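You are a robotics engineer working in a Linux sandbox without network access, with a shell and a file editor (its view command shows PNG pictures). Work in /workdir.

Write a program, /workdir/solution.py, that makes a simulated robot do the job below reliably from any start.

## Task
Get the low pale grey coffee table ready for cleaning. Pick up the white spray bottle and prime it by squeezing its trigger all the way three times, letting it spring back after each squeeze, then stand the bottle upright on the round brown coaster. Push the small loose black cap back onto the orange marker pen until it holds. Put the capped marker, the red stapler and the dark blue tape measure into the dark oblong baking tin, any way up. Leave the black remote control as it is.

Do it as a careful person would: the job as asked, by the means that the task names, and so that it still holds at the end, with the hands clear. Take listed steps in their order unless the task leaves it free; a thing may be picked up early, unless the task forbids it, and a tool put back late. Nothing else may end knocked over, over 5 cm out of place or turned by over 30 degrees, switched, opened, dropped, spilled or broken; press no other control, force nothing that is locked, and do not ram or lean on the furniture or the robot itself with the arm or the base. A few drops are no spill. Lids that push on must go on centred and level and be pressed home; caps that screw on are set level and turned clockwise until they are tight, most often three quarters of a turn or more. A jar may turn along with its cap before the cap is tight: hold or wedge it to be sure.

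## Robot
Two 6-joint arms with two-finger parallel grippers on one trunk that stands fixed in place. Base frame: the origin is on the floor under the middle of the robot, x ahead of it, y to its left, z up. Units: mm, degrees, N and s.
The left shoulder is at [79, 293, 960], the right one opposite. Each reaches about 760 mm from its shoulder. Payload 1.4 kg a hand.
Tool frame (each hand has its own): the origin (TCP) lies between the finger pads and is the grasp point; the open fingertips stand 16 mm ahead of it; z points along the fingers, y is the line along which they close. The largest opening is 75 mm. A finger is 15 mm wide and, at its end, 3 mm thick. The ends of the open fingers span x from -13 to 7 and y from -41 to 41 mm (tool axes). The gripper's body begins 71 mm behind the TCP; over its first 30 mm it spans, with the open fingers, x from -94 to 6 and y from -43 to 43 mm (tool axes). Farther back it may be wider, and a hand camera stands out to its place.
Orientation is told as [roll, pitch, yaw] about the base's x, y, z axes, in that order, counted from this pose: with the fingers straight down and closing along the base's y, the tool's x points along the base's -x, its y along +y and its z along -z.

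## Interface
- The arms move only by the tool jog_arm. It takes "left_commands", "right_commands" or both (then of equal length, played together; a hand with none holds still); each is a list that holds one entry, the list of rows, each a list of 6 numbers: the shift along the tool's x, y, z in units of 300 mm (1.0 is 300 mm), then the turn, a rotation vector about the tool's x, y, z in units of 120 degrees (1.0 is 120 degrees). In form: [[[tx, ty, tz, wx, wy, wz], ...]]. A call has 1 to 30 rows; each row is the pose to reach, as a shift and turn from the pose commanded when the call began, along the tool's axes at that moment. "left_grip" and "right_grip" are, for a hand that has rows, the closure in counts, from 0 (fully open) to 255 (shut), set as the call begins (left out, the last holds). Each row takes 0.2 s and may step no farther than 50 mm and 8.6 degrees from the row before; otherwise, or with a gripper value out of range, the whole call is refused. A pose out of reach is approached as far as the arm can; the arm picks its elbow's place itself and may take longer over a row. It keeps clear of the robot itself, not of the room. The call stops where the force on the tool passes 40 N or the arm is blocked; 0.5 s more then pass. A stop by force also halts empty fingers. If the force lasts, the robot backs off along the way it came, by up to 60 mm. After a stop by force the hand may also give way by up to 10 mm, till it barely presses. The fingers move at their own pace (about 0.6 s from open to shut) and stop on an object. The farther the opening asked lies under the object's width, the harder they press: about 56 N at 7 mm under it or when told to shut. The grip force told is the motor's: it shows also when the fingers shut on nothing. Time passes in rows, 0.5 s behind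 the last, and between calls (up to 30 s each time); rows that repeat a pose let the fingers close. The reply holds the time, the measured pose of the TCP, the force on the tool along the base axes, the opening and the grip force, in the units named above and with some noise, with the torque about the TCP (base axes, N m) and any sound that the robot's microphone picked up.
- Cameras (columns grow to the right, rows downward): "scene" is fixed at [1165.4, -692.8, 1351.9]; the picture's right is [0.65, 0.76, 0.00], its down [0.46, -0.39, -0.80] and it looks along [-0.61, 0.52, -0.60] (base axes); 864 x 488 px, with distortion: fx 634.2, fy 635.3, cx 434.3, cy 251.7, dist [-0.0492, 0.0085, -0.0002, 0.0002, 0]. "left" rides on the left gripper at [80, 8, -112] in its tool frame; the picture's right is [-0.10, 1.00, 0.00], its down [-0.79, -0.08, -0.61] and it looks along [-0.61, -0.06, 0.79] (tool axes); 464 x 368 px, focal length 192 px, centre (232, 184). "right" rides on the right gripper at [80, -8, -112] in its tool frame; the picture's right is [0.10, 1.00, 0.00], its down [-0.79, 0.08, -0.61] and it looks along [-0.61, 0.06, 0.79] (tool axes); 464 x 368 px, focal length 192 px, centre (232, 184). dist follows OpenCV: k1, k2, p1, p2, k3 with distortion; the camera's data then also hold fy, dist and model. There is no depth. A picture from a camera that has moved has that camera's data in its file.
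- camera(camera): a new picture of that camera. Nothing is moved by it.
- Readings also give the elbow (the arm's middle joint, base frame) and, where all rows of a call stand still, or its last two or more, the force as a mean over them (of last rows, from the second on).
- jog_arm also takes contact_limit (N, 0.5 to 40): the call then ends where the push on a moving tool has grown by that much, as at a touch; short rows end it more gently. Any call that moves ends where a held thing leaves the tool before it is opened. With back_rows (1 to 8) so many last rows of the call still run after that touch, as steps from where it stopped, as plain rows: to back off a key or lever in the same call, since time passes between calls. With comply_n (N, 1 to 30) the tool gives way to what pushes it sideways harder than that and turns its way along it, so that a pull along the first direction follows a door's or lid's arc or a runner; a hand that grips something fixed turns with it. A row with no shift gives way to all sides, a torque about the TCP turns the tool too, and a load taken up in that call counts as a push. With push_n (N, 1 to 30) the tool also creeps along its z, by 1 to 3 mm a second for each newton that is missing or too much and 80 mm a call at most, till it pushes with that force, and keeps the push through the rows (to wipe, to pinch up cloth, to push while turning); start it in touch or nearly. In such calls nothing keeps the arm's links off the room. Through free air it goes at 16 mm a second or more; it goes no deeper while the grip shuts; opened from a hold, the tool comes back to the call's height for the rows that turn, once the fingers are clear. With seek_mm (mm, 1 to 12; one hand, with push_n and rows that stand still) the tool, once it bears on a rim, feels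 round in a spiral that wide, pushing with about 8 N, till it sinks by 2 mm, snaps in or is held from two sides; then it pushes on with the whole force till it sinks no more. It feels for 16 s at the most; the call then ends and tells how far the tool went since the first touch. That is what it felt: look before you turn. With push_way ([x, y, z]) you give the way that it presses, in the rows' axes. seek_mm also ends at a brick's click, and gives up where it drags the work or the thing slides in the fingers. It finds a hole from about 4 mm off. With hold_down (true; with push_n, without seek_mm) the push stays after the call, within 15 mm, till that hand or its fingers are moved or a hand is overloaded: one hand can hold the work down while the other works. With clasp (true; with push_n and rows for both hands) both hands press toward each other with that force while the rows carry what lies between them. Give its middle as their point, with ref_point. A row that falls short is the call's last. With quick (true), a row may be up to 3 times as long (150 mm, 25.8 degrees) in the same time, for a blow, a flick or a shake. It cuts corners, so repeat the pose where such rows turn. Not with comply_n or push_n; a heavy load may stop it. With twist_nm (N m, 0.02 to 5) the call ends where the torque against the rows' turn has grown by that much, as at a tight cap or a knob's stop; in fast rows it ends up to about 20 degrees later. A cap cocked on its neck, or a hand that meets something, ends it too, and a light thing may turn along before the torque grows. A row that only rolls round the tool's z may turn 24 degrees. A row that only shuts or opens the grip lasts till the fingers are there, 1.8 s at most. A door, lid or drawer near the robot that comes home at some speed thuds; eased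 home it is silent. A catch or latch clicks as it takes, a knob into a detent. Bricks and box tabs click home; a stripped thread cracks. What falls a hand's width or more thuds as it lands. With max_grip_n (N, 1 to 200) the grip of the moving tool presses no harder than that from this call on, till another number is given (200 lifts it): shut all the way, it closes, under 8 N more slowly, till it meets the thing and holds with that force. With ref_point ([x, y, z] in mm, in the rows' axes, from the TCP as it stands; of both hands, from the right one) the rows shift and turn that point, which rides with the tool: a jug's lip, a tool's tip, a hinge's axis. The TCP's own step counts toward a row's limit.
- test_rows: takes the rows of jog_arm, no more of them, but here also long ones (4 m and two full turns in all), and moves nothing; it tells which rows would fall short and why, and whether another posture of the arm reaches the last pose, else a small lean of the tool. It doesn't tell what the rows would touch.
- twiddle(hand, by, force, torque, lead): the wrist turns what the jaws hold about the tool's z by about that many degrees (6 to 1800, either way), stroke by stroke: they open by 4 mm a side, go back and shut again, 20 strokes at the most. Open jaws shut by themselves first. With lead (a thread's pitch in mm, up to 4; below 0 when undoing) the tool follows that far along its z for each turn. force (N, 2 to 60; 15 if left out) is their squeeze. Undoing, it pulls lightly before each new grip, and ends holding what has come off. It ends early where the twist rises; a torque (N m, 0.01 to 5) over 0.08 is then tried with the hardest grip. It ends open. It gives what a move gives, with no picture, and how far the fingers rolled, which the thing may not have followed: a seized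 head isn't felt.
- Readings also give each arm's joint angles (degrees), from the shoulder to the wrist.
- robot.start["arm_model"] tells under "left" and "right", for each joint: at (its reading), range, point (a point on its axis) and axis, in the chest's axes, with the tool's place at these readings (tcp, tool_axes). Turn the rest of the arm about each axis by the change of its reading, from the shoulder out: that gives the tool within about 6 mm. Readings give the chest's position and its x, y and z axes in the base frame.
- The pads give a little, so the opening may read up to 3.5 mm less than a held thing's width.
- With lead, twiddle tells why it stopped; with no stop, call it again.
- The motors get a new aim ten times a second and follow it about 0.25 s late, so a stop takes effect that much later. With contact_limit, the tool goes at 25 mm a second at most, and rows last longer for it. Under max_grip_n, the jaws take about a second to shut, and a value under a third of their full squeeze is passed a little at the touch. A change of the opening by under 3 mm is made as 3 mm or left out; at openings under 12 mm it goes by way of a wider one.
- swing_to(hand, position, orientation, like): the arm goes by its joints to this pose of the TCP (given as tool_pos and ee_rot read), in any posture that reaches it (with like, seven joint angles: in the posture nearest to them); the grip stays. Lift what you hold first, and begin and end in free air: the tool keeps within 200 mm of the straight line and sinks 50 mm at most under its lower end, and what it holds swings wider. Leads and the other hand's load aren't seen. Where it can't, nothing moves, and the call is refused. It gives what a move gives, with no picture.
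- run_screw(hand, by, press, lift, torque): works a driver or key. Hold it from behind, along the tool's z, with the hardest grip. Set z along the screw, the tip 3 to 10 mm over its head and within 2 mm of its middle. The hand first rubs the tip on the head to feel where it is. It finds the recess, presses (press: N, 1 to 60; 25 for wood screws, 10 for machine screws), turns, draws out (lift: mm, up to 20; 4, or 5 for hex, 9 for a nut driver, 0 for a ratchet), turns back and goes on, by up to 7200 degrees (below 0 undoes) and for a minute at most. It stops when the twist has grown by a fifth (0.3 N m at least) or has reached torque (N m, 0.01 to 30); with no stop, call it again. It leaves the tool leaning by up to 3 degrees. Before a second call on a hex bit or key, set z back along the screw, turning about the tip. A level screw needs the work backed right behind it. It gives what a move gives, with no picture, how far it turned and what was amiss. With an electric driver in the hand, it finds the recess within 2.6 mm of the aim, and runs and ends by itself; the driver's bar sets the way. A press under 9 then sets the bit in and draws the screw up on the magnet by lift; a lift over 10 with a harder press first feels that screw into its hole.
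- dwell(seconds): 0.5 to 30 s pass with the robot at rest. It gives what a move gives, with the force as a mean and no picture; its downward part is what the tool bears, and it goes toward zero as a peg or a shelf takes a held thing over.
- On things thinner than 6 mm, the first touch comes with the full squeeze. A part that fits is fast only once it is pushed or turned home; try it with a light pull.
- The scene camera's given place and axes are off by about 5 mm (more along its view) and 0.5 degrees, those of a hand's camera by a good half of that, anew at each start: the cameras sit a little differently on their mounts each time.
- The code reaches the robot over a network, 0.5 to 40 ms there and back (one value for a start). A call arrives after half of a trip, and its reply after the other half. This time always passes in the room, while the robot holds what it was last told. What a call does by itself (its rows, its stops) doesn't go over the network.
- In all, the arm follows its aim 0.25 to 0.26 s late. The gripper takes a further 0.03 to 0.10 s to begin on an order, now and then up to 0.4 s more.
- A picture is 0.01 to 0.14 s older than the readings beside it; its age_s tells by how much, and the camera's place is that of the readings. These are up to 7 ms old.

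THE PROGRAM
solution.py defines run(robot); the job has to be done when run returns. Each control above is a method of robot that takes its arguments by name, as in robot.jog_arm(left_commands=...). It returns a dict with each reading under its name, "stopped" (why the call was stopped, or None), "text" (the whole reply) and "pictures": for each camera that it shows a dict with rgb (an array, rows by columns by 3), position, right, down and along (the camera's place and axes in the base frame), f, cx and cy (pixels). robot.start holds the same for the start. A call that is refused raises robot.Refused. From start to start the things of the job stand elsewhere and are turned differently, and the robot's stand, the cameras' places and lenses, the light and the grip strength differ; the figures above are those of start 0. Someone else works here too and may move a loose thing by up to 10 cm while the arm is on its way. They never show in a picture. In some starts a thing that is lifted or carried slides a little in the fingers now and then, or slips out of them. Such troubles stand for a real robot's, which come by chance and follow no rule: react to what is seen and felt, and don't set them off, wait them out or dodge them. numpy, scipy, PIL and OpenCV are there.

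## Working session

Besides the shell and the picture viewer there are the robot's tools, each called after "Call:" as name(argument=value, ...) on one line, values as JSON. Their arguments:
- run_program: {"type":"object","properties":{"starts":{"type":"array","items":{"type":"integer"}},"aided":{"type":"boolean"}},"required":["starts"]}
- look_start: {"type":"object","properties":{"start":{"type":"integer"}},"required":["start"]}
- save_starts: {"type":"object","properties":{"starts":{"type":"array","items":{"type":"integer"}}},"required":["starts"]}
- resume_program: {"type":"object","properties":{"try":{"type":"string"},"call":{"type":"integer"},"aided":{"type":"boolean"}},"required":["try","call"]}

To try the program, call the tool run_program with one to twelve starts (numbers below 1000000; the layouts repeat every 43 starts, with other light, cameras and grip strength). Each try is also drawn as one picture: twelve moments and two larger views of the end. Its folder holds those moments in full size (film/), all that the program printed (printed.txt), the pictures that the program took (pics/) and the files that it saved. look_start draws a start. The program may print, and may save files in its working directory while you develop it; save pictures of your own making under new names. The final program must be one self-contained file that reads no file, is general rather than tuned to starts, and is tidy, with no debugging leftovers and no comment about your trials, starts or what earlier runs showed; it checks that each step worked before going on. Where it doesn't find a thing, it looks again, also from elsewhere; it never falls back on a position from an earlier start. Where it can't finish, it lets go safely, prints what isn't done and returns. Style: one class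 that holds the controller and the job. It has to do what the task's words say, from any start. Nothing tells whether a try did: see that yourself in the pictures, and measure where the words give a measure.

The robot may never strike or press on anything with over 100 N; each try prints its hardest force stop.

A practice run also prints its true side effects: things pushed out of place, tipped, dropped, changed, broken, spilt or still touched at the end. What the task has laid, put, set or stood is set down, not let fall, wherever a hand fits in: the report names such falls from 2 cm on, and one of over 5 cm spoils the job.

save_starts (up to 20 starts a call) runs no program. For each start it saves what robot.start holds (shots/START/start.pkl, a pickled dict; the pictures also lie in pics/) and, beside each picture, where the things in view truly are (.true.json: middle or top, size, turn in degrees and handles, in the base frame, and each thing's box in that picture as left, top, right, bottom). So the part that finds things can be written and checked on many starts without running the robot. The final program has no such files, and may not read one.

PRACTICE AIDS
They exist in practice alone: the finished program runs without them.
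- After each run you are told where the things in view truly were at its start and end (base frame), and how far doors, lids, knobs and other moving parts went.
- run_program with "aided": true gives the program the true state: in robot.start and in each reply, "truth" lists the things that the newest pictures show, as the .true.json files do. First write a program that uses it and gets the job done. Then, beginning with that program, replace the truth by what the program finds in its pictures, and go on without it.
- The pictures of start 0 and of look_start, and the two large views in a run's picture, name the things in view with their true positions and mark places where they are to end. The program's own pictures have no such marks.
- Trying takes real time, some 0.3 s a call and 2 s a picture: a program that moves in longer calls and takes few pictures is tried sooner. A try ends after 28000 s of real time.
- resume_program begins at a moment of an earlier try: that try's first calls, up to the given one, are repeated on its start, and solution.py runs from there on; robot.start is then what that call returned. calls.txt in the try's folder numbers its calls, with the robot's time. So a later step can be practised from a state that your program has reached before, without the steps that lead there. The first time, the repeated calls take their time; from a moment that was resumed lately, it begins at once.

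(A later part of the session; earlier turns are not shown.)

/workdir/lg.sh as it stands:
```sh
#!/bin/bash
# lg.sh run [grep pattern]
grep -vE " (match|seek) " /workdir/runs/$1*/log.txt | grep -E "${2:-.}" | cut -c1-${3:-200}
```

Call:
run_program(starts=[57,64,65,66,67,68,69,70,71,72,89,99])

```text
start 57: the program ran to its end; ended at 383 s after 326 calls; force stops 0; side effects: none; picture: runs/039_start57/film.png
truly, at the start (base frame, mm): spray bottle middle [652.0, -66.0, 587.0], turned -41.0 degrees; spray bottle trigger middle [624.0, -43.0, 677.0], turned to -0.0 degrees (shut 0.0, open 20.0); coaster middle [626.0, -243.0, 455.0], turned -93.0 degrees; marker pen middle [437.0, -234.0, 459.0], turned 107.0 degrees; loaf tin middle [380.0, -63.0, 487.0], turned 0.0 degrees; stapler middle [370.0, -499.0, 468.0], turned 90.0 degrees; tape measure middle [369.0, 68.0, 485.0], turned -83.0 degrees; stapler arm middle [370.0, -498.0, 493.0], turned to -0.0 degrees (shut 0.0, open 9.0); marker cap middle [320.0, -183.0, 467.0], turned 0.0 degrees; remote control middle [695.0, -383.0, 461.0], turned 60.0 degrees
truly, at the end (base frame, mm): spray bottle middle [623.0, -239.0, 593.0], turned 2.0 degrees; spray bottle trigger middle [587.0, -240.0, 683.0], turned to -0.0 degrees (shut 0.0, open 20.0); coaster middle [626.0, -243.0, 455.0], turned -93.0 degrees; marker pen middle [400.0, -51.0, 463.0], turned -92.0 degrees; loaf tin middle [380.0, -63.0, 487.0], turned 0.0 degrees; stapler middle [404.0, -81.0, 472.0], turned -178.0 degrees; tape measure middle [308.0, -59.0, 489.0], turned -89.0 degrees
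truly, parts that move: spray bottle trigger turns from 0 (shut) to 20 (open) degrees: -0 at the start, -0 to 20 on the way, -0 at the end; stapler arm turns from 0 (shut) to 9 (open) degrees: -0 at the start, -0 to -0 on the way, -0 at the end
Mishaps: the pen has been moved
The job is done.

start 64: the program ran to its end; ended at 336 s after 283 calls; force stops 0; side effects: none; picture: runs/039_start64/film.png
truly, at the start (base frame, mm): spray bottle middle [633.0, 164.0, 587.0], turned -15.0 degrees; spray bottle trigger middle [597.0, 173.0, 677.0], turned to -0.0 degrees (shut 0.0, open 20.0); coaster middle [662.0, -29.0, 455.0], turned 73.0 degrees; marker pen middle [417.0, -51.0, 459.0], turned 107.0 degrees; loaf tin middle [360.0, 120.0, 487.0], turned 0.0 degrees; stapler middle [391.0, -271.0, 468.0], turned -42.0 degrees; tape measure middle [276.0, 321.0, 485.0], turned 96.0 degrees; stapler arm middle [392.0, -272.0, 493.0], turned to -0.0 degrees (shut 0.0, open 9.0); marker cap middle [300.0, 0.0, 467.0], turned 0.0 degrees; coffee table middle [485.0, 250.0, 225.0], turned 0.0 degrees
truly, at the end (base frame, mm): spray bottle middle [663.0, -31.0, 593.0], turned -31.0 degrees; spray bottle trigger middle [632.0, -12.0, 683.0], turned to -0.0 degrees (shut 0.0, open 20.0); coaster middle [662.0, -29.0, 455.0], turned 73.0 degrees; marker pen middle [331.0, 136.0, 463.0], turned 94.0 degrees; loaf tin middle [360.0, 120.0, 487.0], turned 0.0 degrees; stapler middle [335.0, 104.0, 472.0], turned 1.0 degrees; tape measure middle [440.0, 117.0, 489.0], turned -91.0 degrees
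truly, parts that move: spray bottle trigger turns from 0 (shut) to 20 (open) degrees: -0 at the start, -0 to 20 on the way, -0 at the end; stapler arm turns from 0 (shut) to 9 (open) degrees: -0 at the start, -0 to -0 on the way, -0 at the end
The job is done.

start 65: the program ran to its end; ended at 377 s after 335 calls; force stops 0; side effects: none; picture: runs/039_start65/film.png
truly, at the start (base frame, mm): spray bottle middle [649.0, 119.0, 587.0], turned 142.0 degrees; spray bottle trigger middle [678.0, 97.0, 677.0], turned to -0.0 degrees (shut 0.0, open 20.0); coaster middle [602.0, -133.0, 455.0], turned 4.0 degrees; marker pen middle [437.0, -119.0, 459.0], turned 108.0 degrees; loaf tin middle [426.0, 87.0, 487.0], turned -156.0 degrees; stapler middle [287.0, -232.0, 468.0], turned -160.0 degrees; tape measure middle [442.0, 268.0, 485.0], turned 133.0 degrees; stapler arm middle [286.0, -232.0, 493.0], turned to -0.0 degrees (shut 0.0, open 9.0); marker cap middle [320.0, -68.0, 467.0], turned 0.0 degrees; coffee table middle [505.0, 182.0, 225.0], turned 0.0 degrees; remote control middle [695.0, -268.0, 461.0], turned 60.0 degrees
truly, at the end (base frame, mm): spray bottle middle [602.0, -132.0, 593.0], turned 126.0 degrees; spray bottle trigger middle [623.0, -162.0, 683.0], turned to -0.0 degrees (shut 0.0, open 20.0); coaster middle [602.0, -133.0, 455.0], turned 4.0 degrees; marker pen middle [437.0, 109.0, 463.0], turned -65.0 degrees; loaf tin middle [426.0, 87.0, 487.0], turned -156.0 degrees; stapler middle [452.0, 82.0, 472.0], turned -155.0 degrees; tape measure middle [357.0, 44.0, 489.0], turned 115.0 degrees
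truly, parts that move: spray bottle trigger turns from 0 (shut) to 20 (open) degrees: -0 at the start, -0 to 20 on the way, -0 at the end; stapler arm turns from 0 (shut) to 9 (open) degrees: -0 at the start, -0 to -0 on the way, -0 at the end
Mishaps: the pen has been moved; a pose is out of reach; the tape met something on its way down
The job is done.

start 66: the program ran to its end; ended at 314 s after 279 calls; force stops 0; side effects: none; picture: runs/039_start66/film.png
truly, at the start (base frame, mm): spray bottle middle [621.0, 6.0, 587.0], turned 106.0 degrees; spray bottle trigger middle [631.0, -30.0, 677.0], turned to -0.0 degrees (shut 0.0, open 20.0); coaster middle [633.0, -153.0, 455.0], turned 102.0 degrees; marker pen middle [419.0, -151.0, 459.0], turned 108.0 degrees; loaf tin middle [449.0, 55.0, 487.0], turned 110.0 degrees; stapler middle [267.0, -281.0, 468.0], turned 31.0 degrees; tape measure middle [277.0, 227.0, 485.0], turned 65.0 degrees; coffee table middle [487.0, 150.0, 225.0], turned 0.0 degrees; marker cap middle [302.0, -100.0, 467.0], turned 0.0 degrees; stapler arm middle [268.0, -280.0, 493.0], turned to -0.0 degrees (shut 0.0, open 9.0)
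truly, at the end (base frame, mm): spray bottle middle [635.0, -157.0, 593.0], turned 143.0 degrees; spray bottle trigger middle [665.0, -178.0, 683.0], turned to -0.0 degrees (shut 0.0, open 20.0); coaster middle [633.0, -153.0, 455.0], turned 102.0 degrees; marker pen middle [470.0, 26.0, 463.0], turned 21.0 degrees; loaf tin middle [449.0, 55.0, 487.0], turned 110.0 degrees; stapler middle [442.0, 23.0, 472.0], turned -69.0 degrees; tape measure middle [428.0, 124.0, 489.0], turned 20.0 degrees
truly, parts that move: spray bottle trigger turns from 0 (shut) to 20 (open) degrees: -0 at the start, -0 to 20 on the way, -0 at the end; stapler arm turns from 0 (shut) to 9 (open) degrees: -0 at the start, -0 to -0 on the way, -0 at the end
Mishaps: the pen has been moved
The job is done.

start 67: the program ran to its end; ended at 379 s after 317 calls; force stops 0; side effects: none; picture: runs/039_start67/film.png
truly, at the start (base frame, mm): spray bottle middle [518.0, -91.0, 587.0], turned 38.0 degrees; spray bottle trigger middle [489.0, -113.0, 677.0], turned to -0.0 degrees (shut 0.0, open 20.0); coaster middle [545.0, -219.0, 455.0], turned 175.0 degrees; marker pen middle [387.0, -276.0, 459.0], turned 107.0 degrees; loaf tin middle [264.0, -60.0, 487.0], turned 5.0 degrees; stapler middle [348.0, -519.0, 468.0], turned 111.0 degrees; tape measure middle [468.0, 109.0, 485.0], turned 171.0 degrees; stapler arm middle [348.0, -518.0, 493.0], turned to -0.0 degrees (shut 0.0, open 9.0); coffee table middle [455.0, 25.0, 225.0], turned 0.0 degrees; marker cap middle [270.0, -225.0, 467.0], turned 0.0 degrees
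truly, at the end (base frame, mm): spray bottle middle [543.0, -218.0, 593.0], turned 2.0 degrees; spray bottle trigger middle [506.0, -219.0, 683.0], turned to -0.0 degrees (shut 0.0, open 20.0); coaster middle [545.0, -219.0, 455.0], turned 175.0 degrees; marker pen middle [250.0, -43.0, 463.0], turned -85.0 degrees; loaf tin middle [266.0, -60.0, 487.0], turned 4.0 degrees; stapler middle [247.0, -72.0, 472.0], turned -175.0 degrees; tape measure middle [349.0, -60.0, 489.0], turned 95.0 degrees
truly, parts that move: spray bottle trigger turns from 0 (shut) to 20 (open) degrees: -0 at the start, -0 to 20 on the way, -0 at the end; stapler arm turns from 0 (shut) to 9 (open) degrees: -0 at the start, -0 to -0 on the way, -0 at the end
The job is done.

start 68: the program ran to its end; ended at 330 s after 286 calls; force stops 0; side effects: none; picture: runs/039_start68/film.png
truly, at the start (base frame, mm): spray bottle middle [556.0, -97.0, 587.0], turned -92.0 degrees; spray bottle trigger middle [558.0, -60.0, 677.0], turned to -0.0 degrees (shut 0.0, open 20.0); coaster middle [669.0, -154.0, 455.0], turned 136.0 degrees; marker pen middle [495.0, -201.0, 459.0], turned 107.0 degrees; loaf tin middle [367.0, 12.0, 487.0], turned -164.0 degrees; stapler middle [523.0, -444.0, 468.0], turned 83.0 degrees; tape measure middle [390.0, 173.0, 485.0], turned -74.0 degrees; stapler arm middle [523.0, -443.0, 493.0], turned to -0.0 degrees (shut 0.0, open 9.0); coffee table middle [563.0, 100.0, 225.0], turned 0.0 degrees; marker cap middle [378.0, -150.0, 467.0], turned 0.0 degrees
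truly, at the end (base frame, mm): spray bottle middle [668.0, -150.0, 593.0], turned 173.0 degrees; spray bottle trigger middle [704.0, -155.0, 683.0], turned to -0.0 degrees (shut 0.0, open 20.0); coaster middle [669.0, -154.0, 455.0], turned 136.0 degrees; marker pen middle [337.0, 18.0, 463.0], turned 106.0 degrees; loaf tin middle [367.0, 12.0, 487.0], turned -164.0 degrees; stapler middle [348.0, -9.0, 472.0], turned -164.0 degrees; tape measure middle [447.0, 27.0, 489.0], turned -73.0 degrees
truly, parts that move: spray bottle trigger turns from 0 (shut) to 20 (open) degrees: -0 at the start, -0 to 20 on the way, -0 at the end; stapler arm turns from 0 (shut) to 9 (open) degrees: -0 at the start, -0 to -0 on the way, -0 at the end
The job is done.

start 69: the program ran to its end; ended at 1173 s after 756 calls; force stops 1, the hardest at 40 N; side effects: marker is still touched; marker/cap is still touched; picture: runs/039_start69/film.png
truly, at the start (base frame, mm): spray bottle middle [668.0, -209.0, 587.0], turned 1.0 degrees; spray bottle trigger middle [631.0, -210.0, 677.0], turned to -0.0 degrees (shut 0.0, open 20.0); coaster middle [658.0, -325.0, 455.0], turned 164.0 degrees; marker pen middle [437.0, -338.0, 459.0], turned 107.0 degrees; loaf tin middle [409.0, -138.0, 487.0], turned 5.0 degrees; stapler middle [266.0, -496.0, 468.0], turned 175.0 degrees; tape measure middle [327.0, 41.0, 485.0], turned 115.0 degrees; marker cap middle [320.0, -287.0, 467.0], turned 0.0 degrees; stapler arm middle [265.0, -496.0, 493.0], turned to -0.0 degrees (shut 0.0, open 9.0); coffee table middle [505.0, -37.0, 225.0], turned 0.0 degrees
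truly, at the end (base frame, mm): spray bottle middle [657.0, -320.0, 593.0], turned -2.0 degrees; spray bottle trigger middle [621.0, -318.0, 683.0], turned to -0.0 degrees (shut 0.0, open 20.0); coaster middle [658.0, -325.0, 455.0], turned 164.0 degrees; marker pen middle [190.0, -55.0, 864.0], turned 131.0 degrees; loaf tin middle [409.0, -138.0, 487.0], turned 5.0 degrees; stapler middle [436.0, -148.0, 472.0], turned -174.0 degrees; tape measure middle [327.0, 41.0, 485.0], turned 115.0 degrees; marker cap middle [146.0, -95.0, 864.0], turned -48.0 degrees
truly, parts that move: spray bottle trigger turns from 0 (shut) to 20 (open) degrees: -0 at the start, -0 to 20 on the way, -0 at the end; stapler arm turns from 0 (shut) to 9 (open) degrees: -0 at the start, -0 to -0 on the way, -0 at the end
Mishaps: the bottle slipped from the fingers; the arm can't follow its path; the pen doesn't show in front of the cap; a pose is out of reach; the arm met something
Not done: put the marker in the tin; put the tape measure in the tin; leave the bottle on the coaster

start 70: the program ran to its end; ended at 380 s after 315 calls; force stops 0; side effects: none; picture: runs/039_start70/film.png
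truly, at the start (base frame, mm): spray bottle middle [524.0, 101.0, 587.0], turned 109.0 degrees; spray bottle trigger middle [535.0, 66.0, 677.0], turned to -0.0 degrees (shut 0.0, open 20.0); coaster middle [599.0, -43.0, 455.0], turned 71.0 degrees; marker pen middle [407.0, -101.0, 459.0], turned 107.0 degrees; loaf tin middle [314.0, 105.0, 487.0], turned 14.0 degrees; stapler middle [489.0, -245.0, 468.0], turned -60.0 degrees; tape measure middle [271.0, 257.0, 485.0], turned 49.0 degrees; stapler arm middle [490.0, -246.0, 493.0], turned to -0.0 degrees (shut 0.0, open 9.0); marker cap middle [290.0, -50.0, 467.0], turned 0.0 degrees; coffee table middle [475.0, 200.0, 225.0], turned 0.0 degrees; remote control middle [665.0, -250.0, 461.0], turned 60.0 degrees
truly, at the end (base frame, mm): spray bottle middle [603.0, -43.0, 593.0], turned 140.0 degrees; spray bottle trigger middle [631.0, -66.0, 683.0], turned to -0.0 degrees (shut 0.0, open 20.0); coaster middle [599.0, -43.0, 455.0], turned 71.0 degrees; marker pen middle [288.0, 72.0, 463.0], turned 104.0 degrees; loaf tin middle [314.0, 105.0, 487.0], turned 14.0 degrees; stapler middle [286.0, 116.0, 472.0], turned 16.0 degrees; tape measure middle [389.0, 122.0, 489.0], turned -77.0 degrees
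truly, parts that move: spray bottle trigger turns from 0 (shut) to 20 (open) degrees: -0 at the start, -0 to 20 on the way, -0 at the end; stapler arm turns from 0 (shut) to 9 (open) degrees: -0 at the start, -0 to -0 on the way, -0 at the end
The job is done.

start 71: the program ran to its end; ended at 431 s after 372 calls; force stops 0; side effects: none; picture: runs/039_start71/film.png
truly, at the start (base frame, mm): spray bottle middle [517.0, -154.0, 587.0], turned 61.0 degrees; spray bottle trigger middle [499.0, -186.0, 677.0], turned to -0.0 degrees (shut 0.0, open 20.0); coaster middle [615.0, -310.0, 455.0], turned -123.0 degrees; marker pen middle [387.0, -351.0, 459.0], turned 107.0 degrees; loaf tin middle [290.0, -181.0, 487.0], turned -18.0 degrees; stapler middle [210.0, -507.0, 468.0], turned 61.0 degrees; tape measure middle [376.0, -31.0, 485.0], turned 160.0 degrees; stapler arm middle [211.0, -506.0, 493.0], turned to -0.0 degrees (shut 0.0, open 9.0); marker cap middle [270.0, -300.0, 467.0], turned 0.0 degrees
truly, at the end (base frame, mm): spray bottle middle [618.0, -307.0, 593.0], turned 23.0 degrees; spray bottle trigger middle [585.0, -321.0, 683.0], turned to -0.0 degrees (shut 0.0, open 20.0); coaster middle [615.0, -310.0, 455.0], turned -123.0 degrees; marker pen middle [265.0, -206.0, 463.0], turned 73.0 degrees; loaf tin middle [291.0, -181.0, 487.0], turned -18.0 degrees; stapler middle [274.0, -164.0, 472.0], turned 163.0 degrees; tape measure middle [368.0, -203.0, 489.0], turned -109.0 degrees
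truly, parts that move: spray bottle trigger turns from 0 (shut) to 20 (open) degrees: -0 at the start, -0 to 20 on the way, -0 at the end; stapler arm turns from 0 (shut) to 9 (open) degrees: -0 at the start, -0 to -0 on the way, -0 at the end
Mishaps: the pen has been moved; the pen doesn't show in front of the cap
The job is done.

start 72: the program ran to its end; ended at 434 s after 371 calls; force stops 0; side effects: none; picture: runs/039_start72/film.png
truly, at the start (base frame, mm): spray bottle middle [578.0, 273.0, 587.0], turned 173.0 degrees; spray bottle trigger middle [615.0, 268.0, 677.0], turned to -0.0 degrees (shut 0.0, open 20.0); coaster middle [645.0, 52.0, 455.0], turned 107.0 degrees; marker pen middle [437.0, -8.0, 459.0], turned 107.0 degrees; loaf tin middle [368.0, 186.0, 487.0], turned -178.0 degrees; stapler middle [477.0, -167.0, 468.0], turned 127.0 degrees; tape measure middle [354.0, 366.0, 485.0], turned 58.0 degrees; marker cap middle [320.0, 43.0, 467.0], turned 0.0 degrees; stapler arm middle [476.0, -166.0, 493.0], turned to -0.0 degrees (shut 0.0, open 9.0); coffee table middle [505.0, 293.0, 225.0], turned 0.0 degrees
truly, at the end (base frame, mm): spray bottle middle [650.0, 51.0, 593.0], turned 125.0 degrees; spray bottle trigger middle [671.0, 21.0, 683.0], turned to -0.0 degrees (shut 0.0, open 20.0); coaster middle [645.0, 52.0, 455.0], turned 107.0 degrees; marker pen middle [389.0, 198.0, 463.0], turned -87.0 degrees; loaf tin middle [368.0, 186.0, 487.0], turned -178.0 degrees; stapler middle [395.0, 169.0, 472.0], turned -177.0 degrees; tape measure middle [291.0, 173.0, 489.0], turned -87.0 degrees
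truly, parts that move: spray bottle trigger turns from 0 (shut) to 20 (open) degrees: -0 at the start, -0 to 20 on the way, -0 at the end; stapler arm turns from 0 (shut) to 9 (open) degrees: -0 at the start, -0 to 0.1 on the way, -0 at the end
The job is done.

start 89: the program ran to its end; ended at 512 s after 423 calls; force stops 0; side effects: none; picture: runs/039_start89/film.png
truly, at the start (base frame, mm): spray bottle middle [262.0, -67.0, 587.0], turned 24.0 degrees; spray bottle trigger middle [228.0, -82.0, 677.0], turned to -0.0 degrees (shut 0.0, open 20.0); coaster middle [315.0, 50.0, 455.0], turned -173.0 degrees; marker pen middle [479.0, 101.0, 459.0], turned -73.0 degrees; loaf tin middle [526.0, -116.0, 487.0], turned -84.0 degrees; stapler middle [647.0, 227.0, 468.0], turned -102.0 degrees; tape measure middle [403.0, -305.0, 485.0], turned 81.0 degrees; coffee table middle [411.0, -200.0, 225.0], turned 180.0 degrees; remote control middle [221.0, 250.0, 461.0], turned -120.0 degrees; marker cap middle [596.0, 50.0, 467.0], turned 180.0 degrees; stapler arm middle [647.0, 226.0, 493.0], turned to -0.0 degrees (shut 0.0, open 9.0)
truly, at the end (base frame, mm): spray bottle middle [318.0, 42.0, 593.0], turned 0.0 degrees; spray bottle trigger middle [282.0, 43.0, 683.0], turned to -0.0 degrees (shut 0.0, open 20.0); coaster middle [315.0, 50.0, 455.0], turned -173.0 degrees; marker pen middle [545.0, -124.0, 463.0], turned 9.0 degrees; loaf tin middle [526.0, -116.0, 487.0], turned -84.0 degrees; stapler middle [515.0, -143.0, 472.0], turned 93.0 degrees; tape measure middle [520.0, -33.0, 489.0], turned 10.0 degrees
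truly, parts that move: spray bottle trigger turns from 0 (shut) to 20 (open) degrees: -0 at the start, -0 to 20 on the way, -0 at the end; stapler arm turns from 0 (shut) to 9 (open) degrees: -0 at the start, -0 to -0 on the way, -0 at the end
The job is done.

start 99: the program ran to its end; ended at 525 s after 487 calls; force stops 0; side effects: none; picture: runs/039_start99/film.png
truly, at the start (base frame, mm): spray bottle middle [303.0, -130.0, 587.0], turned -32.0 degrees; spray bottle trigger middle [272.0, -110.0, 677.0], turned to -0.0 degrees (shut 0.0, open 20.0); coaster middle [283.0, 118.0, 455.0], turned 99.0 degrees; marker pen middle [485.0, 101.0, 459.0], turned -73.0 degrees; loaf tin middle [528.0, -77.0, 487.0], turned 6.0 degrees; stapler middle [552.0, 264.0, 468.0], turned 6.0 degrees; tape measure middle [498.0, -317.0, 485.0], turned 67.0 degrees; coffee table middle [417.0, -200.0, 225.0], turned 180.0 degrees; stapler arm middle [553.0, 264.0, 493.0], turned to -0.0 degrees (shut 0.0, open 9.0); remote control middle [227.0, 250.0, 461.0], turned -120.0 degrees; marker cap middle [602.0, 50.0, 467.0], turned 180.0 degrees
truly, at the end (base frame, mm): spray bottle middle [279.0, 118.0, 593.0], turned -39.0 degrees; spray bottle trigger middle [250.0, 141.0, 683.0], turned to -0.0 degrees (shut 0.0, open 20.0); coaster middle [283.0, 118.0, 455.0], turned 99.0 degrees; loaf tin middle [528.0, -77.0, 487.0], turned 6.0 degrees; stapler middle [554.0, -62.0, 472.0], turned 6.0 degrees; tape measure middle [451.0, -80.0, 489.0], turned 96.0 degrees
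truly, parts that move: spray bottle trigger turns from 0 (shut) to 20 (open) degrees: -0 at the start, -0 to 20 on the way, -0 at the end; stapler arm turns from 0 (shut) to 9 (open) degrees: -0 at the start, -0 to -0 on the way, -0 at the end
Mishaps: the hand has no room; the pen doesn't show in front of the cap
The job is done.
```

```bash
cd /workdir; ./lg.sh 039_start69 "TROUBLE|CHECK|relay|take|lay|STOP|pivot|would|anchor" 215 | sed 's/([^)]*stow[^)]*), //' | cut -c1-215 | head -52
```

```text
  35.6 CHECKPOINT primebottle call 41
  75.2 take bottle right off [-0.04  0.38  0.11  0.95 -0.91  0.97] grip [  0. 141.   0.   0.   0. 254.]
  86.5 STOP stopped in row 4 (right hand): the held thing left the tool; the commanded pose is now the measured one []
  86.5 TROUBLE the bottle slipped from the fingers [('prime_bottle', 1966), ('move', 1307), ('drive', 1195), ('send', 1173), ('check_holds', 1373)]
 100.1 take bottle right off [ 0.03 -0.13 -0.   -0.4   0.15 -0.28] grip [  0. 141.   0.   0.   0. 254.]
 105.5 STOP stopped in row 17 (right hand): the held thing left the tool; the commanded pose is now the measured one []
 105.5 TROUBLE the bottle slipped from the fingers [('prime_bottle', 1958), ('fetch', 1853), ('take', 1732), ('glide', 1214), ('line', 1208), ('drive', 1195), ('send', 1173), ('check_holds', 1373)]
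 119.0 take bottle right off [-0.01 -0.05 -0.16  0.28 -0.02 -0.63] grip [  0. 150.   0. -14.   0. 256.]
 144.2 left hand would fall short: row 5, 6, 7 (row 5: the arm would meet the other arm; short by 8.0 mm and 0.0 degrees; no clear posture reaches the last pose from here; it does with the tool turned by [15.0, -3.0
 144.2 TROUBLE the arm can't follow its path [('prime_bottle', 1973), ('squeeze', 1942), ('glide', 1214), ('line', 1208), ('drive', 1195), ('send', 1164)]
 164.9 left hand would fall short: row 5, 6, 7 (row 5: the arm would meet the other arm; short by 4.0 mm and 0.0 degrees; no clear posture reaches the last pose from here; it does with the tool turned by [15.0, 0.0,
 164.9 TROUBLE the arm can't follow its path [('prime_bottle', 1973), ('squeeze', 1942), ('glide', 1214), ('line', 1208), ('drive', 1195), ('send', 1164)]
 209.9 CHECKPOINT standbottle call 173
 230.2 lay bottle right off [-0.15  0.29 -0.15  0.07  1.31 -1.08]
 235.4 CHECKPOINT cappen call 191
 255.1 take pen right off [-0.17 -0.19  0.04 -0.12  0.53  0.25] grip [  0.  70.   0. -12.   0. -35.]
 258.1 relay pen 3.47
 266.2 pivot pen 0 (51.846451861240524, 90.0)
 270.3 lay pen right off [-0.23  0.19  0.21 -0.87  0.47  0.22]
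 291.6 take pen left off [ 0.13  0.2  -0.18  0.41  0.89  1.13] grip [-138.    0. -116.  -12.    0.  -46.]
 307.6 take cap right off [ 0.08  0.03 -0.22  0.16  1.33  0.28] grip [  0. 160.   0.   0.   0.  10.]
 331.3 CHECKPOINT faced call 270
 401.0 STOP stopped in row 9 (right hand): the force on the tool passed its limit at 40 N (the readings are from after the stop); the commanded pose is now the measured one []
 401.0 TROUBLE the pen doesn't show in front of the cap [('cap_pen', 2245), ('line_up', 2157)]
 422.1 right hand would fall short: row 5, 6, 7, 8 (row 5: the arm would meet the robot's body; short by 15.0 mm and 3.0 degrees; no clear posture reaches the last pose from here; it does with the tool turned by [-1
 422.1 TROUBLE the arm can't follow its path [('cap_pen', 2242), ('face_off', 2141), ('move', 1307), ('drive', 1195), ('send', 1164)]
 434.3 CHECKPOINT faced call 373
 434.3 TROUBLE a pose is out of reach [('cap_pen', 2245), ('line_up', 2160), ('line', 1207)]
 434.3 right hand would fall short: row 3, 4, 5 (row 3: the arm would meet the robot's body; short by 4.0 mm and 0.0 degrees; no clear posture reaches the last pose from here; it does with the tool turned by [-4.0, 
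 434.3 TROUBLE the arm can't follow its path [('withdraw', 2354), ('line', 1208), ('drive', 1195), ('send', 1164)]
 445.1 CHECKPOINT faced call 388
 478.2 CHECKPOINT putmarker call 427
 478.2 relay marker 4.25
 517.2 TROUBLE the arm met something [('<lambda>', 2398), ('fetch', 1853), ('ready', 1830), ('relay', 1816), ('lay', 1760), ('glide', 1220)]
 517.2 relay marker 5.27
 548.0 TROUBLE the arm met something [('<lambda>', 2398), ('fetch', 1853), ('ready', 1830), ('relay', 1816), ('lay', 1760), ('glide', 1220)]
 548.0 relay marker 6.91
 581.0 TROUBLE the arm met something [('<lambda>', 2398), ('fetch', 1853), ('ready', 1830), ('relay', 1816), ('lay', 1760), ('glide', 1220)]
 581.0 relay marker 8.12
 610.6 TROUBLE the arm met something [('<lambda>', 2398), ('fetch', 1853), ('ready', 1830), ('relay', 1816), ('lay', 1760), ('glide', 1220)]
 610.6 relay marker 9.27
 642.8 TROUBLE the arm met something [('<lambda>', 2398), ('fetch', 1853), ('ready', 1830), ('relay', 1816), ('lay', 1760), ('glide', 1220)]
 642.8 relay marker 8.24
 678.3 TROUBLE the arm met something [('<lambda>', 2398), ('fetch', 1853), ('ready', 1830), ('relay', 1816), ('lay', 1760), ('glide', 1220)]
 678.3 relay marker 12.47
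 710.3 TROUBLE the arm met something [('<lambda>', 2398), ('fetch', 1853), ('ready', 1830), ('relay', 1816), ('lay', 1760), ('glide', 1220)]
 710.3 relay marker 11.09
 741.0 TROUBLE the arm met something [('<lambda>', 2398), ('fetch', 1853), ('ready', 1830), ('relay', 1816), ('lay', 1760), ('glide', 1220)]
 741.0 relay marker 15.52
 782.0 TROUBLE the arm met something [('<lambda>', 2398), ('fetch', 1853), ('ready', 1830), ('relay', 1816), ('lay', 1760), ('glide', 1220)]
 782.0 relay marker 14.2
 813.1 left hand would fall short: row 20, 21 (row 20: joint 6 at its end (1 is at the shoulder); short by 15.0 mm and 0.0 degrees; no clear posture reaches the last pose from here; it does with the tool turned by [
```

View /workdir/runs/039_start69/film.png

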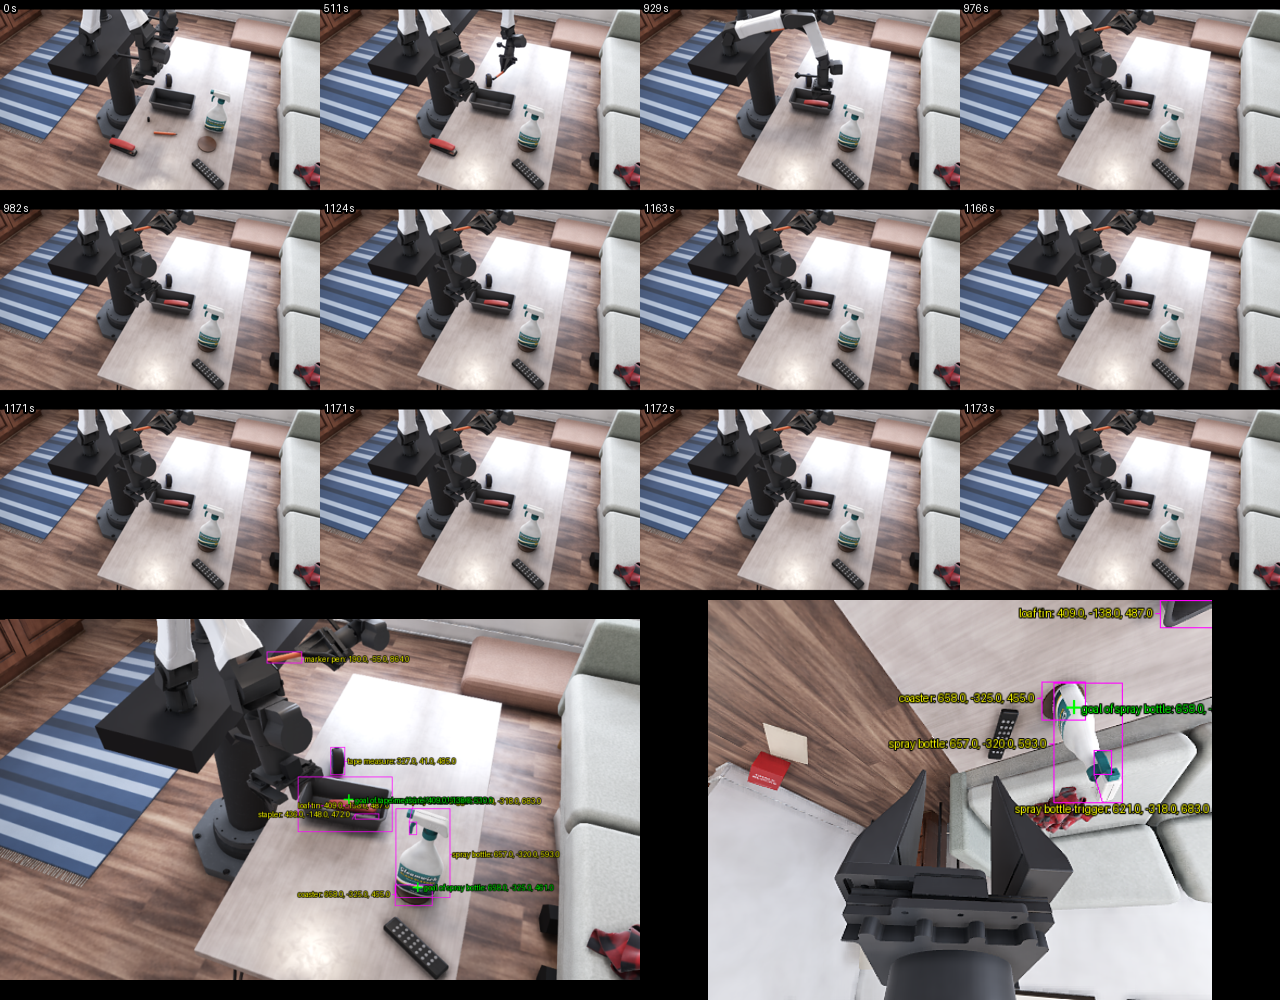

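```bash
cd /workdir; ls; ./lg.sh 039_start69 "glide|STOP|would|anchor|TROUBLE" 170 | tail -60
```

```text
__pycache__
anchor.py
batch.py
build.py
calib0.py
colstat.py
cov1.py
crop.py
d1.txt
d2.txt
dev.py
devtools.py
drive.txt
drv.py
drv2.py
dry2.txt
e1.py
e10.py
e2.py
e3.py
e4.py
e5.py
e6.py
e7.py
e8.py
e9.py
ed.py
edg.py
ends.py
ends2.py
errfit.py
errmodel.py
fing.py
fing2.py
fric.py
fric2.py
grip0.py
grip1.py
hooks.py
kin0.py
lg.sh
lib0.py
look1.py
mont.py
off.py
ord.txt
ovs.py
perpic.py
pics
rect.py
runs
sfm.py
shapefit.py
shapes0.py
sheet.py
shots
sol_028.py
solution.py
src
src_026
src_027
src_028
src_030
src_036
src_039
start0
stiff0.py
t_a.py
t_carry.py
t_cov.py
t_d1.py
t_d2.py
t_d54.py
t_dbg.py
t_dbg2.py
t_dig.py
t_fall.py
t_gain.py
t_gap.py
t_job.py
t_job2.py
t_lost.py
t_lu.py
t_lu2.py
t_lu3.py
t_m2.py
t_m3.py
t_m4.py
t_mate.py
t_nib.py
t_ord.py
t_piv.py
t_prep.py
t_s3.py
t_scene.py
t_sq.py
t_tin.py
t_tip.py
t_tr.py
t_x.py
tab.py
tab2.py
v
x1.py
x10.py
x11.py
x2.py
x3.py
x4.py
x5.py
x6.py
x7.py
x8.py
x9.py
zoom.py
 973.1 left hand would fall short: row 11, 12, 13, 14, 15, 16 (row 11: joint 4, 5 at its end (1 is at the shoulder); short by 10.0 mm and 2.0 degrees; no clear posture re
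 973.1 TROUBLE the arm can't follow its path [('withdraw', 2354), ('line', 1208), ('drive', 1195), ('send', 1164)]
 973.1 left hand would fall short: row 11, 12, 13, 14, 15, 16 (row 11: joint 4, 5 at its end (1 is at the shoulder); short by 10.0 mm and 2.0 degrees; no clear posture re
 973.1 TROUBLE the arm can't follow its path [('check_bottle', 2383), ('clear_hands', 2377), ('withdraw', 2354), ('line', 1208), ('drive', 1195), ('send', 1164)]
 973.1 left hand would fall short: row 4, 5, 6, 7, 8, 9, 10, 11, 12, 13, 14, 15, 16, 17, 18, 19, 20, 21, 22 (row 4: joint 4, 5 at its end (1 is at the shoulder); short by
 973.1 TROUBLE the arm can't follow its path [('empty_hands', 1837), ('put_aside', 1787), ('lay', 1749), ('move', 1307), ('drive', 1195), ('send', 1164)]
 973.1 left hand would fall short: row 11, 12, 13, 14, 15, 16 (row 11: joint 4, 5 at its end (1 is at the shoulder); short by 10.0 mm and 2.0 degrees; no clear posture re
 973.1 TROUBLE the arm can't follow its path [('withdraw', 2354), ('line', 1208), ('drive', 1195), ('send', 1164)]
 973.1 left hand would fall short: row 4, 5, 6, 7, 8, 9, 10, 11, 12, 13, 14, 15, 16, 17 (row 4: joint 4, 5 at its end (1 is at the shoulder); short by 10.0 mm and 2.0 deg
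 973.1 TROUBLE the arm can't follow its path [('empty_hands', 1837), ('put_aside', 1787), ('lay', 1749), ('move', 1307), ('drive', 1195), ('send', 1164)]
 973.1 left hand would fall short: row 11, 12, 13, 14, 15, 16 (row 11: joint 4, 5 at its end (1 is at the shoulder); short by 10.0 mm and 2.0 degrees; no clear posture re
 973.1 TROUBLE the arm can't follow its path [('withdraw', 2354), ('line', 1208), ('drive', 1195), ('send', 1164)]
 973.1 left hand would fall short: row 4, 5, 6, 7, 8, 9, 10, 11, 12, 13, 14, 15, 16, 17, 18, 19, 20 (row 4: joint 4, 5 at its end (1 is at the shoulder); short by 10.0 mm
 973.1 TROUBLE the arm can't follow its path [('empty_hands', 1837), ('put_aside', 1787), ('lay', 1749), ('move', 1307), ('drive', 1195), ('send', 1164)]
 973.1 left hand would fall short: row 11, 12, 13, 14, 15, 16 (row 11: joint 4, 5 at its end (1 is at the shoulder); short by 10.0 mm and 2.0 degrees; no clear posture re
 973.1 TROUBLE the arm can't follow its path [('withdraw', 2354), ('line', 1208), ('drive', 1195), ('send', 1164)]
 973.1 left hand would fall short: row 4, 5, 6, 7, 8, 9, 10, 11, 12, 13, 14, 15, 16, 17, 18, 19 (row 4: joint 4, 5 at its end (1 is at the shoulder); short by 5.0 mm and 
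 973.1 TROUBLE the arm can't follow its path [('empty_hands', 1837), ('put_aside', 1787), ('lay', 1749), ('move', 1307), ('drive', 1195), ('send', 1164)]
 973.1 TROUBLE a pose is out of reach [('sink_loads', 1843), ('sink', 1770), ('line', 1207)]
 973.1 left hand would fall short: row 11, 12, 13, 14, 15, 16 (row 11: joint 4, 5 at its end (1 is at the shoulder); short by 10.0 mm and 2.0 degrees; no clear posture re
 973.1 TROUBLE the arm can't follow its path [('withdraw', 2354), ('line', 1208), ('drive', 1195), ('send', 1164)]
 973.1 TROUBLE a pose is out of reach [('sink_loads', 1843), ('sink', 1770), ('line', 1207)]
 973.1 left hand would fall short: row 11, 12, 13, 14, 15, 16 (row 11: joint 4, 5 at its end (1 is at the shoulder); short by 10.0 mm and 2.0 degrees; no clear posture re
 973.1 TROUBLE the arm can't follow its path [('clear_hands', 2377), ('withdraw', 2354), ('line', 1208), ('drive', 1195), ('send', 1164)]
 973.1 left hand would fall short: row 11, 12, 13, 14, 15, 16 (row 11: joint 4, 5 at its end (1 is at the shoulder); short by 10.0 mm and 2.0 degrees; no clear posture re
 973.1 TROUBLE the arm can't follow its path [('withdraw', 2354), ('line', 1208), ('drive', 1195), ('send', 1164)]
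 973.1 left hand would fall short: row 11, 12, 13, 14, 15, 16 (row 11: joint 4, 5 at its end (1 is at the shoulder); short by 10.0 mm and 2.0 degrees; no clear posture re
 973.1 TROUBLE the arm can't follow its path [('clear_hands', 2377), ('withdraw', 2354), ('line', 1208), ('drive', 1195), ('send', 1164)]
 973.1 left hand would fall short: row 11, 12, 13, 14, 15, 16 (row 11: joint 4, 5 at its end (1 is at the shoulder); short by 10.0 mm and 2.0 degrees; no clear posture re
 973.1 TROUBLE the arm can't follow its path [('withdraw', 2354), ('line', 1208), ('drive', 1195), ('send', 1164)]
 973.1 left hand would fall short: row 11, 12, 13, 14, 15, 16 (row 11: joint 4, 5 at its end (1 is at the shoulder); short by 10.0 mm and 2.0 degrees; no clear posture re
 973.1 TROUBLE the arm can't follow its path [('clear_hands', 2377), ('withdraw', 2354), ('line', 1208), ('drive', 1195), ('send', 1164)]
 973.1 left hand would fall short: row 11, 12, 13, 14, 15, 16 (row 11: joint 4, 5 at its end (1 is at the shoulder); short by 10.0 mm and 2.0 degrees; no clear posture re
 973.1 TROUBLE the arm can't follow its path [('withdraw', 2354), ('line', 1208), ('drive', 1195), ('send', 1164)]
 973.1 left hand would fall short: row 11, 12, 13, 14, 15, 16 (row 11: joint 4, 5 at its end (1 is at the shoulder); short by 10.0 mm and 2.0 degrees; no clear posture re
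 973.1 TROUBLE the arm can't follow its path [('clear_hands', 2377), ('withdraw', 2354), ('line', 1208), ('drive', 1195), ('send', 1164)]
 973.1 left hand would fall short: row 11, 12, 13, 14, 15, 16 (row 11: joint 4, 5 at its end (1 is at the shoulder); short by 10.0 mm and 2.0 degrees; no clear posture re
 973.1 TROUBLE the arm can't follow its path [('withdraw', 2354), ('line', 1208), ('drive', 1195), ('send', 1164)]
 973.1 left hand would fall short: row 11, 12, 13, 14, 15, 16 (row 11: joint 4, 5 at its end (1 is at the shoulder); short by 10.0 mm and 2.0 degrees; no clear posture re
 973.1 TROUBLE the arm can't follow its path [('clear_hands', 2377), ('withdraw', 2354), ('line', 1208), ('drive', 1195), ('send', 1164)]
 973.1 left hand would fall short: row 11, 12, 13, 14, 15, 16 (row 11: joint 4, 5 at its end (1 is at the shoulder); short by 10.0 mm and 2.0 degrees; no clear posture re
 973.1 TROUBLE the arm can't follow its path [('withdraw', 2354), ('line', 1208), ('drive', 1195), ('send', 1164)]
 973.1 left hand would fall short: row 11, 12, 13, 14, 15, 16 (row 11: joint 4, 5 at its end (1 is at the shoulder); short by 10.0 mm and 2.0 degrees; no clear posture re
 973.1 TROUBLE the arm can't follow its path [('clear_hands', 2377), ('withdraw', 2354), ('line', 1208), ('drive', 1195), ('send', 1164)]
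 973.1 left hand would fall short: row 11, 12, 13, 14, 15, 16 (row 11: joint 4, 5 at its end (1 is at the shoulder); short by 10.0 mm and 2.0 degrees; no clear posture re
 973.1 TROUBLE the arm can't follow its path [('withdraw', 2354), ('line', 1208), ('drive', 1195), ('send', 1164)]
 973.1 left hand would fall short: row 11, 12, 13, 14, 15, 16 (row 11: joint 4, 5 at its end (1 is at the shoulder); short by 10.0 mm and 2.0 degrees; no clear posture re
 973.1 TROUBLE the arm can't follow its path [('clear_hands', 2377), ('withdraw', 2354), ('line', 1208), ('drive', 1195), ('send', 1164)]
 973.1 left hand would fall short: row 11, 12, 13, 14, 15, 16 (row 11: joint 4, 5 at its end (1 is at the shoulder); short by 10.0 mm and 2.0 degrees; no clear posture re
 973.1 TROUBLE the arm can't follow its path [('withdraw', 2354), ('line', 1208), ('drive', 1195), ('send', 1164)]
 973.1 left hand would fall short: row 11, 12, 13, 14, 15, 16 (row 11: joint 4, 5 at its end (1 is at the shoulder); short by 10.0 mm and 2.0 degrees; no clear posture re
 973.1 TROUBLE the arm can't follow its path [('clear_hands', 2377), ('withdraw', 2354), ('line', 1208), ('drive', 1195), ('send', 1164)]
 973.1 left hand would fall short: row 11, 12, 13, 14, 15, 16 (row 11: joint 4, 5 at its end (1 is at the shoulder); short by 10.0 mm and 2.0 degrees; no clear posture re
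 973.1 TROUBLE the arm can't follow its path [('withdraw', 2354), ('line', 1208), ('drive', 1195), ('send', 1164)]
 973.1 left hand would fall short: row 11, 12, 13, 14, 15, 16 (row 11: joint 4, 5 at its end (1 is at the shoulder); short by 10.0 mm and 2.0 degrees; no clear posture re
 973.1 TROUBLE the arm can't follow its path [('clear_hands', 2377), ('withdraw', 2354), ('line', 1208), ('drive', 1195), ('send', 1164)]
 973.1 left hand would fall short: row 11, 12, 13, 14, 15, 16 (row 11: joint 4, 5 at its end (1 is at the shoulder); short by 10.0 mm and 2.0 degrees; no clear posture re
 973.1 TROUBLE the arm can't follow its path [('withdraw', 2354), ('line', 1208), ('drive', 1195), ('send', 1164)]
 973.1 left hand would fall short: row 11, 12, 13, 14, 15, 16 (row 11: joint 4, 5 at its end (1 is at the shoulder); short by 10.0 mm and 2.0 degrees; no clear posture re
 973.1 TROUBLE the arm can't follow its path [('clear_hands', 2377), ('withdraw', 2354), ('line', 1208), ('drive', 1195), ('send', 1164)]
```

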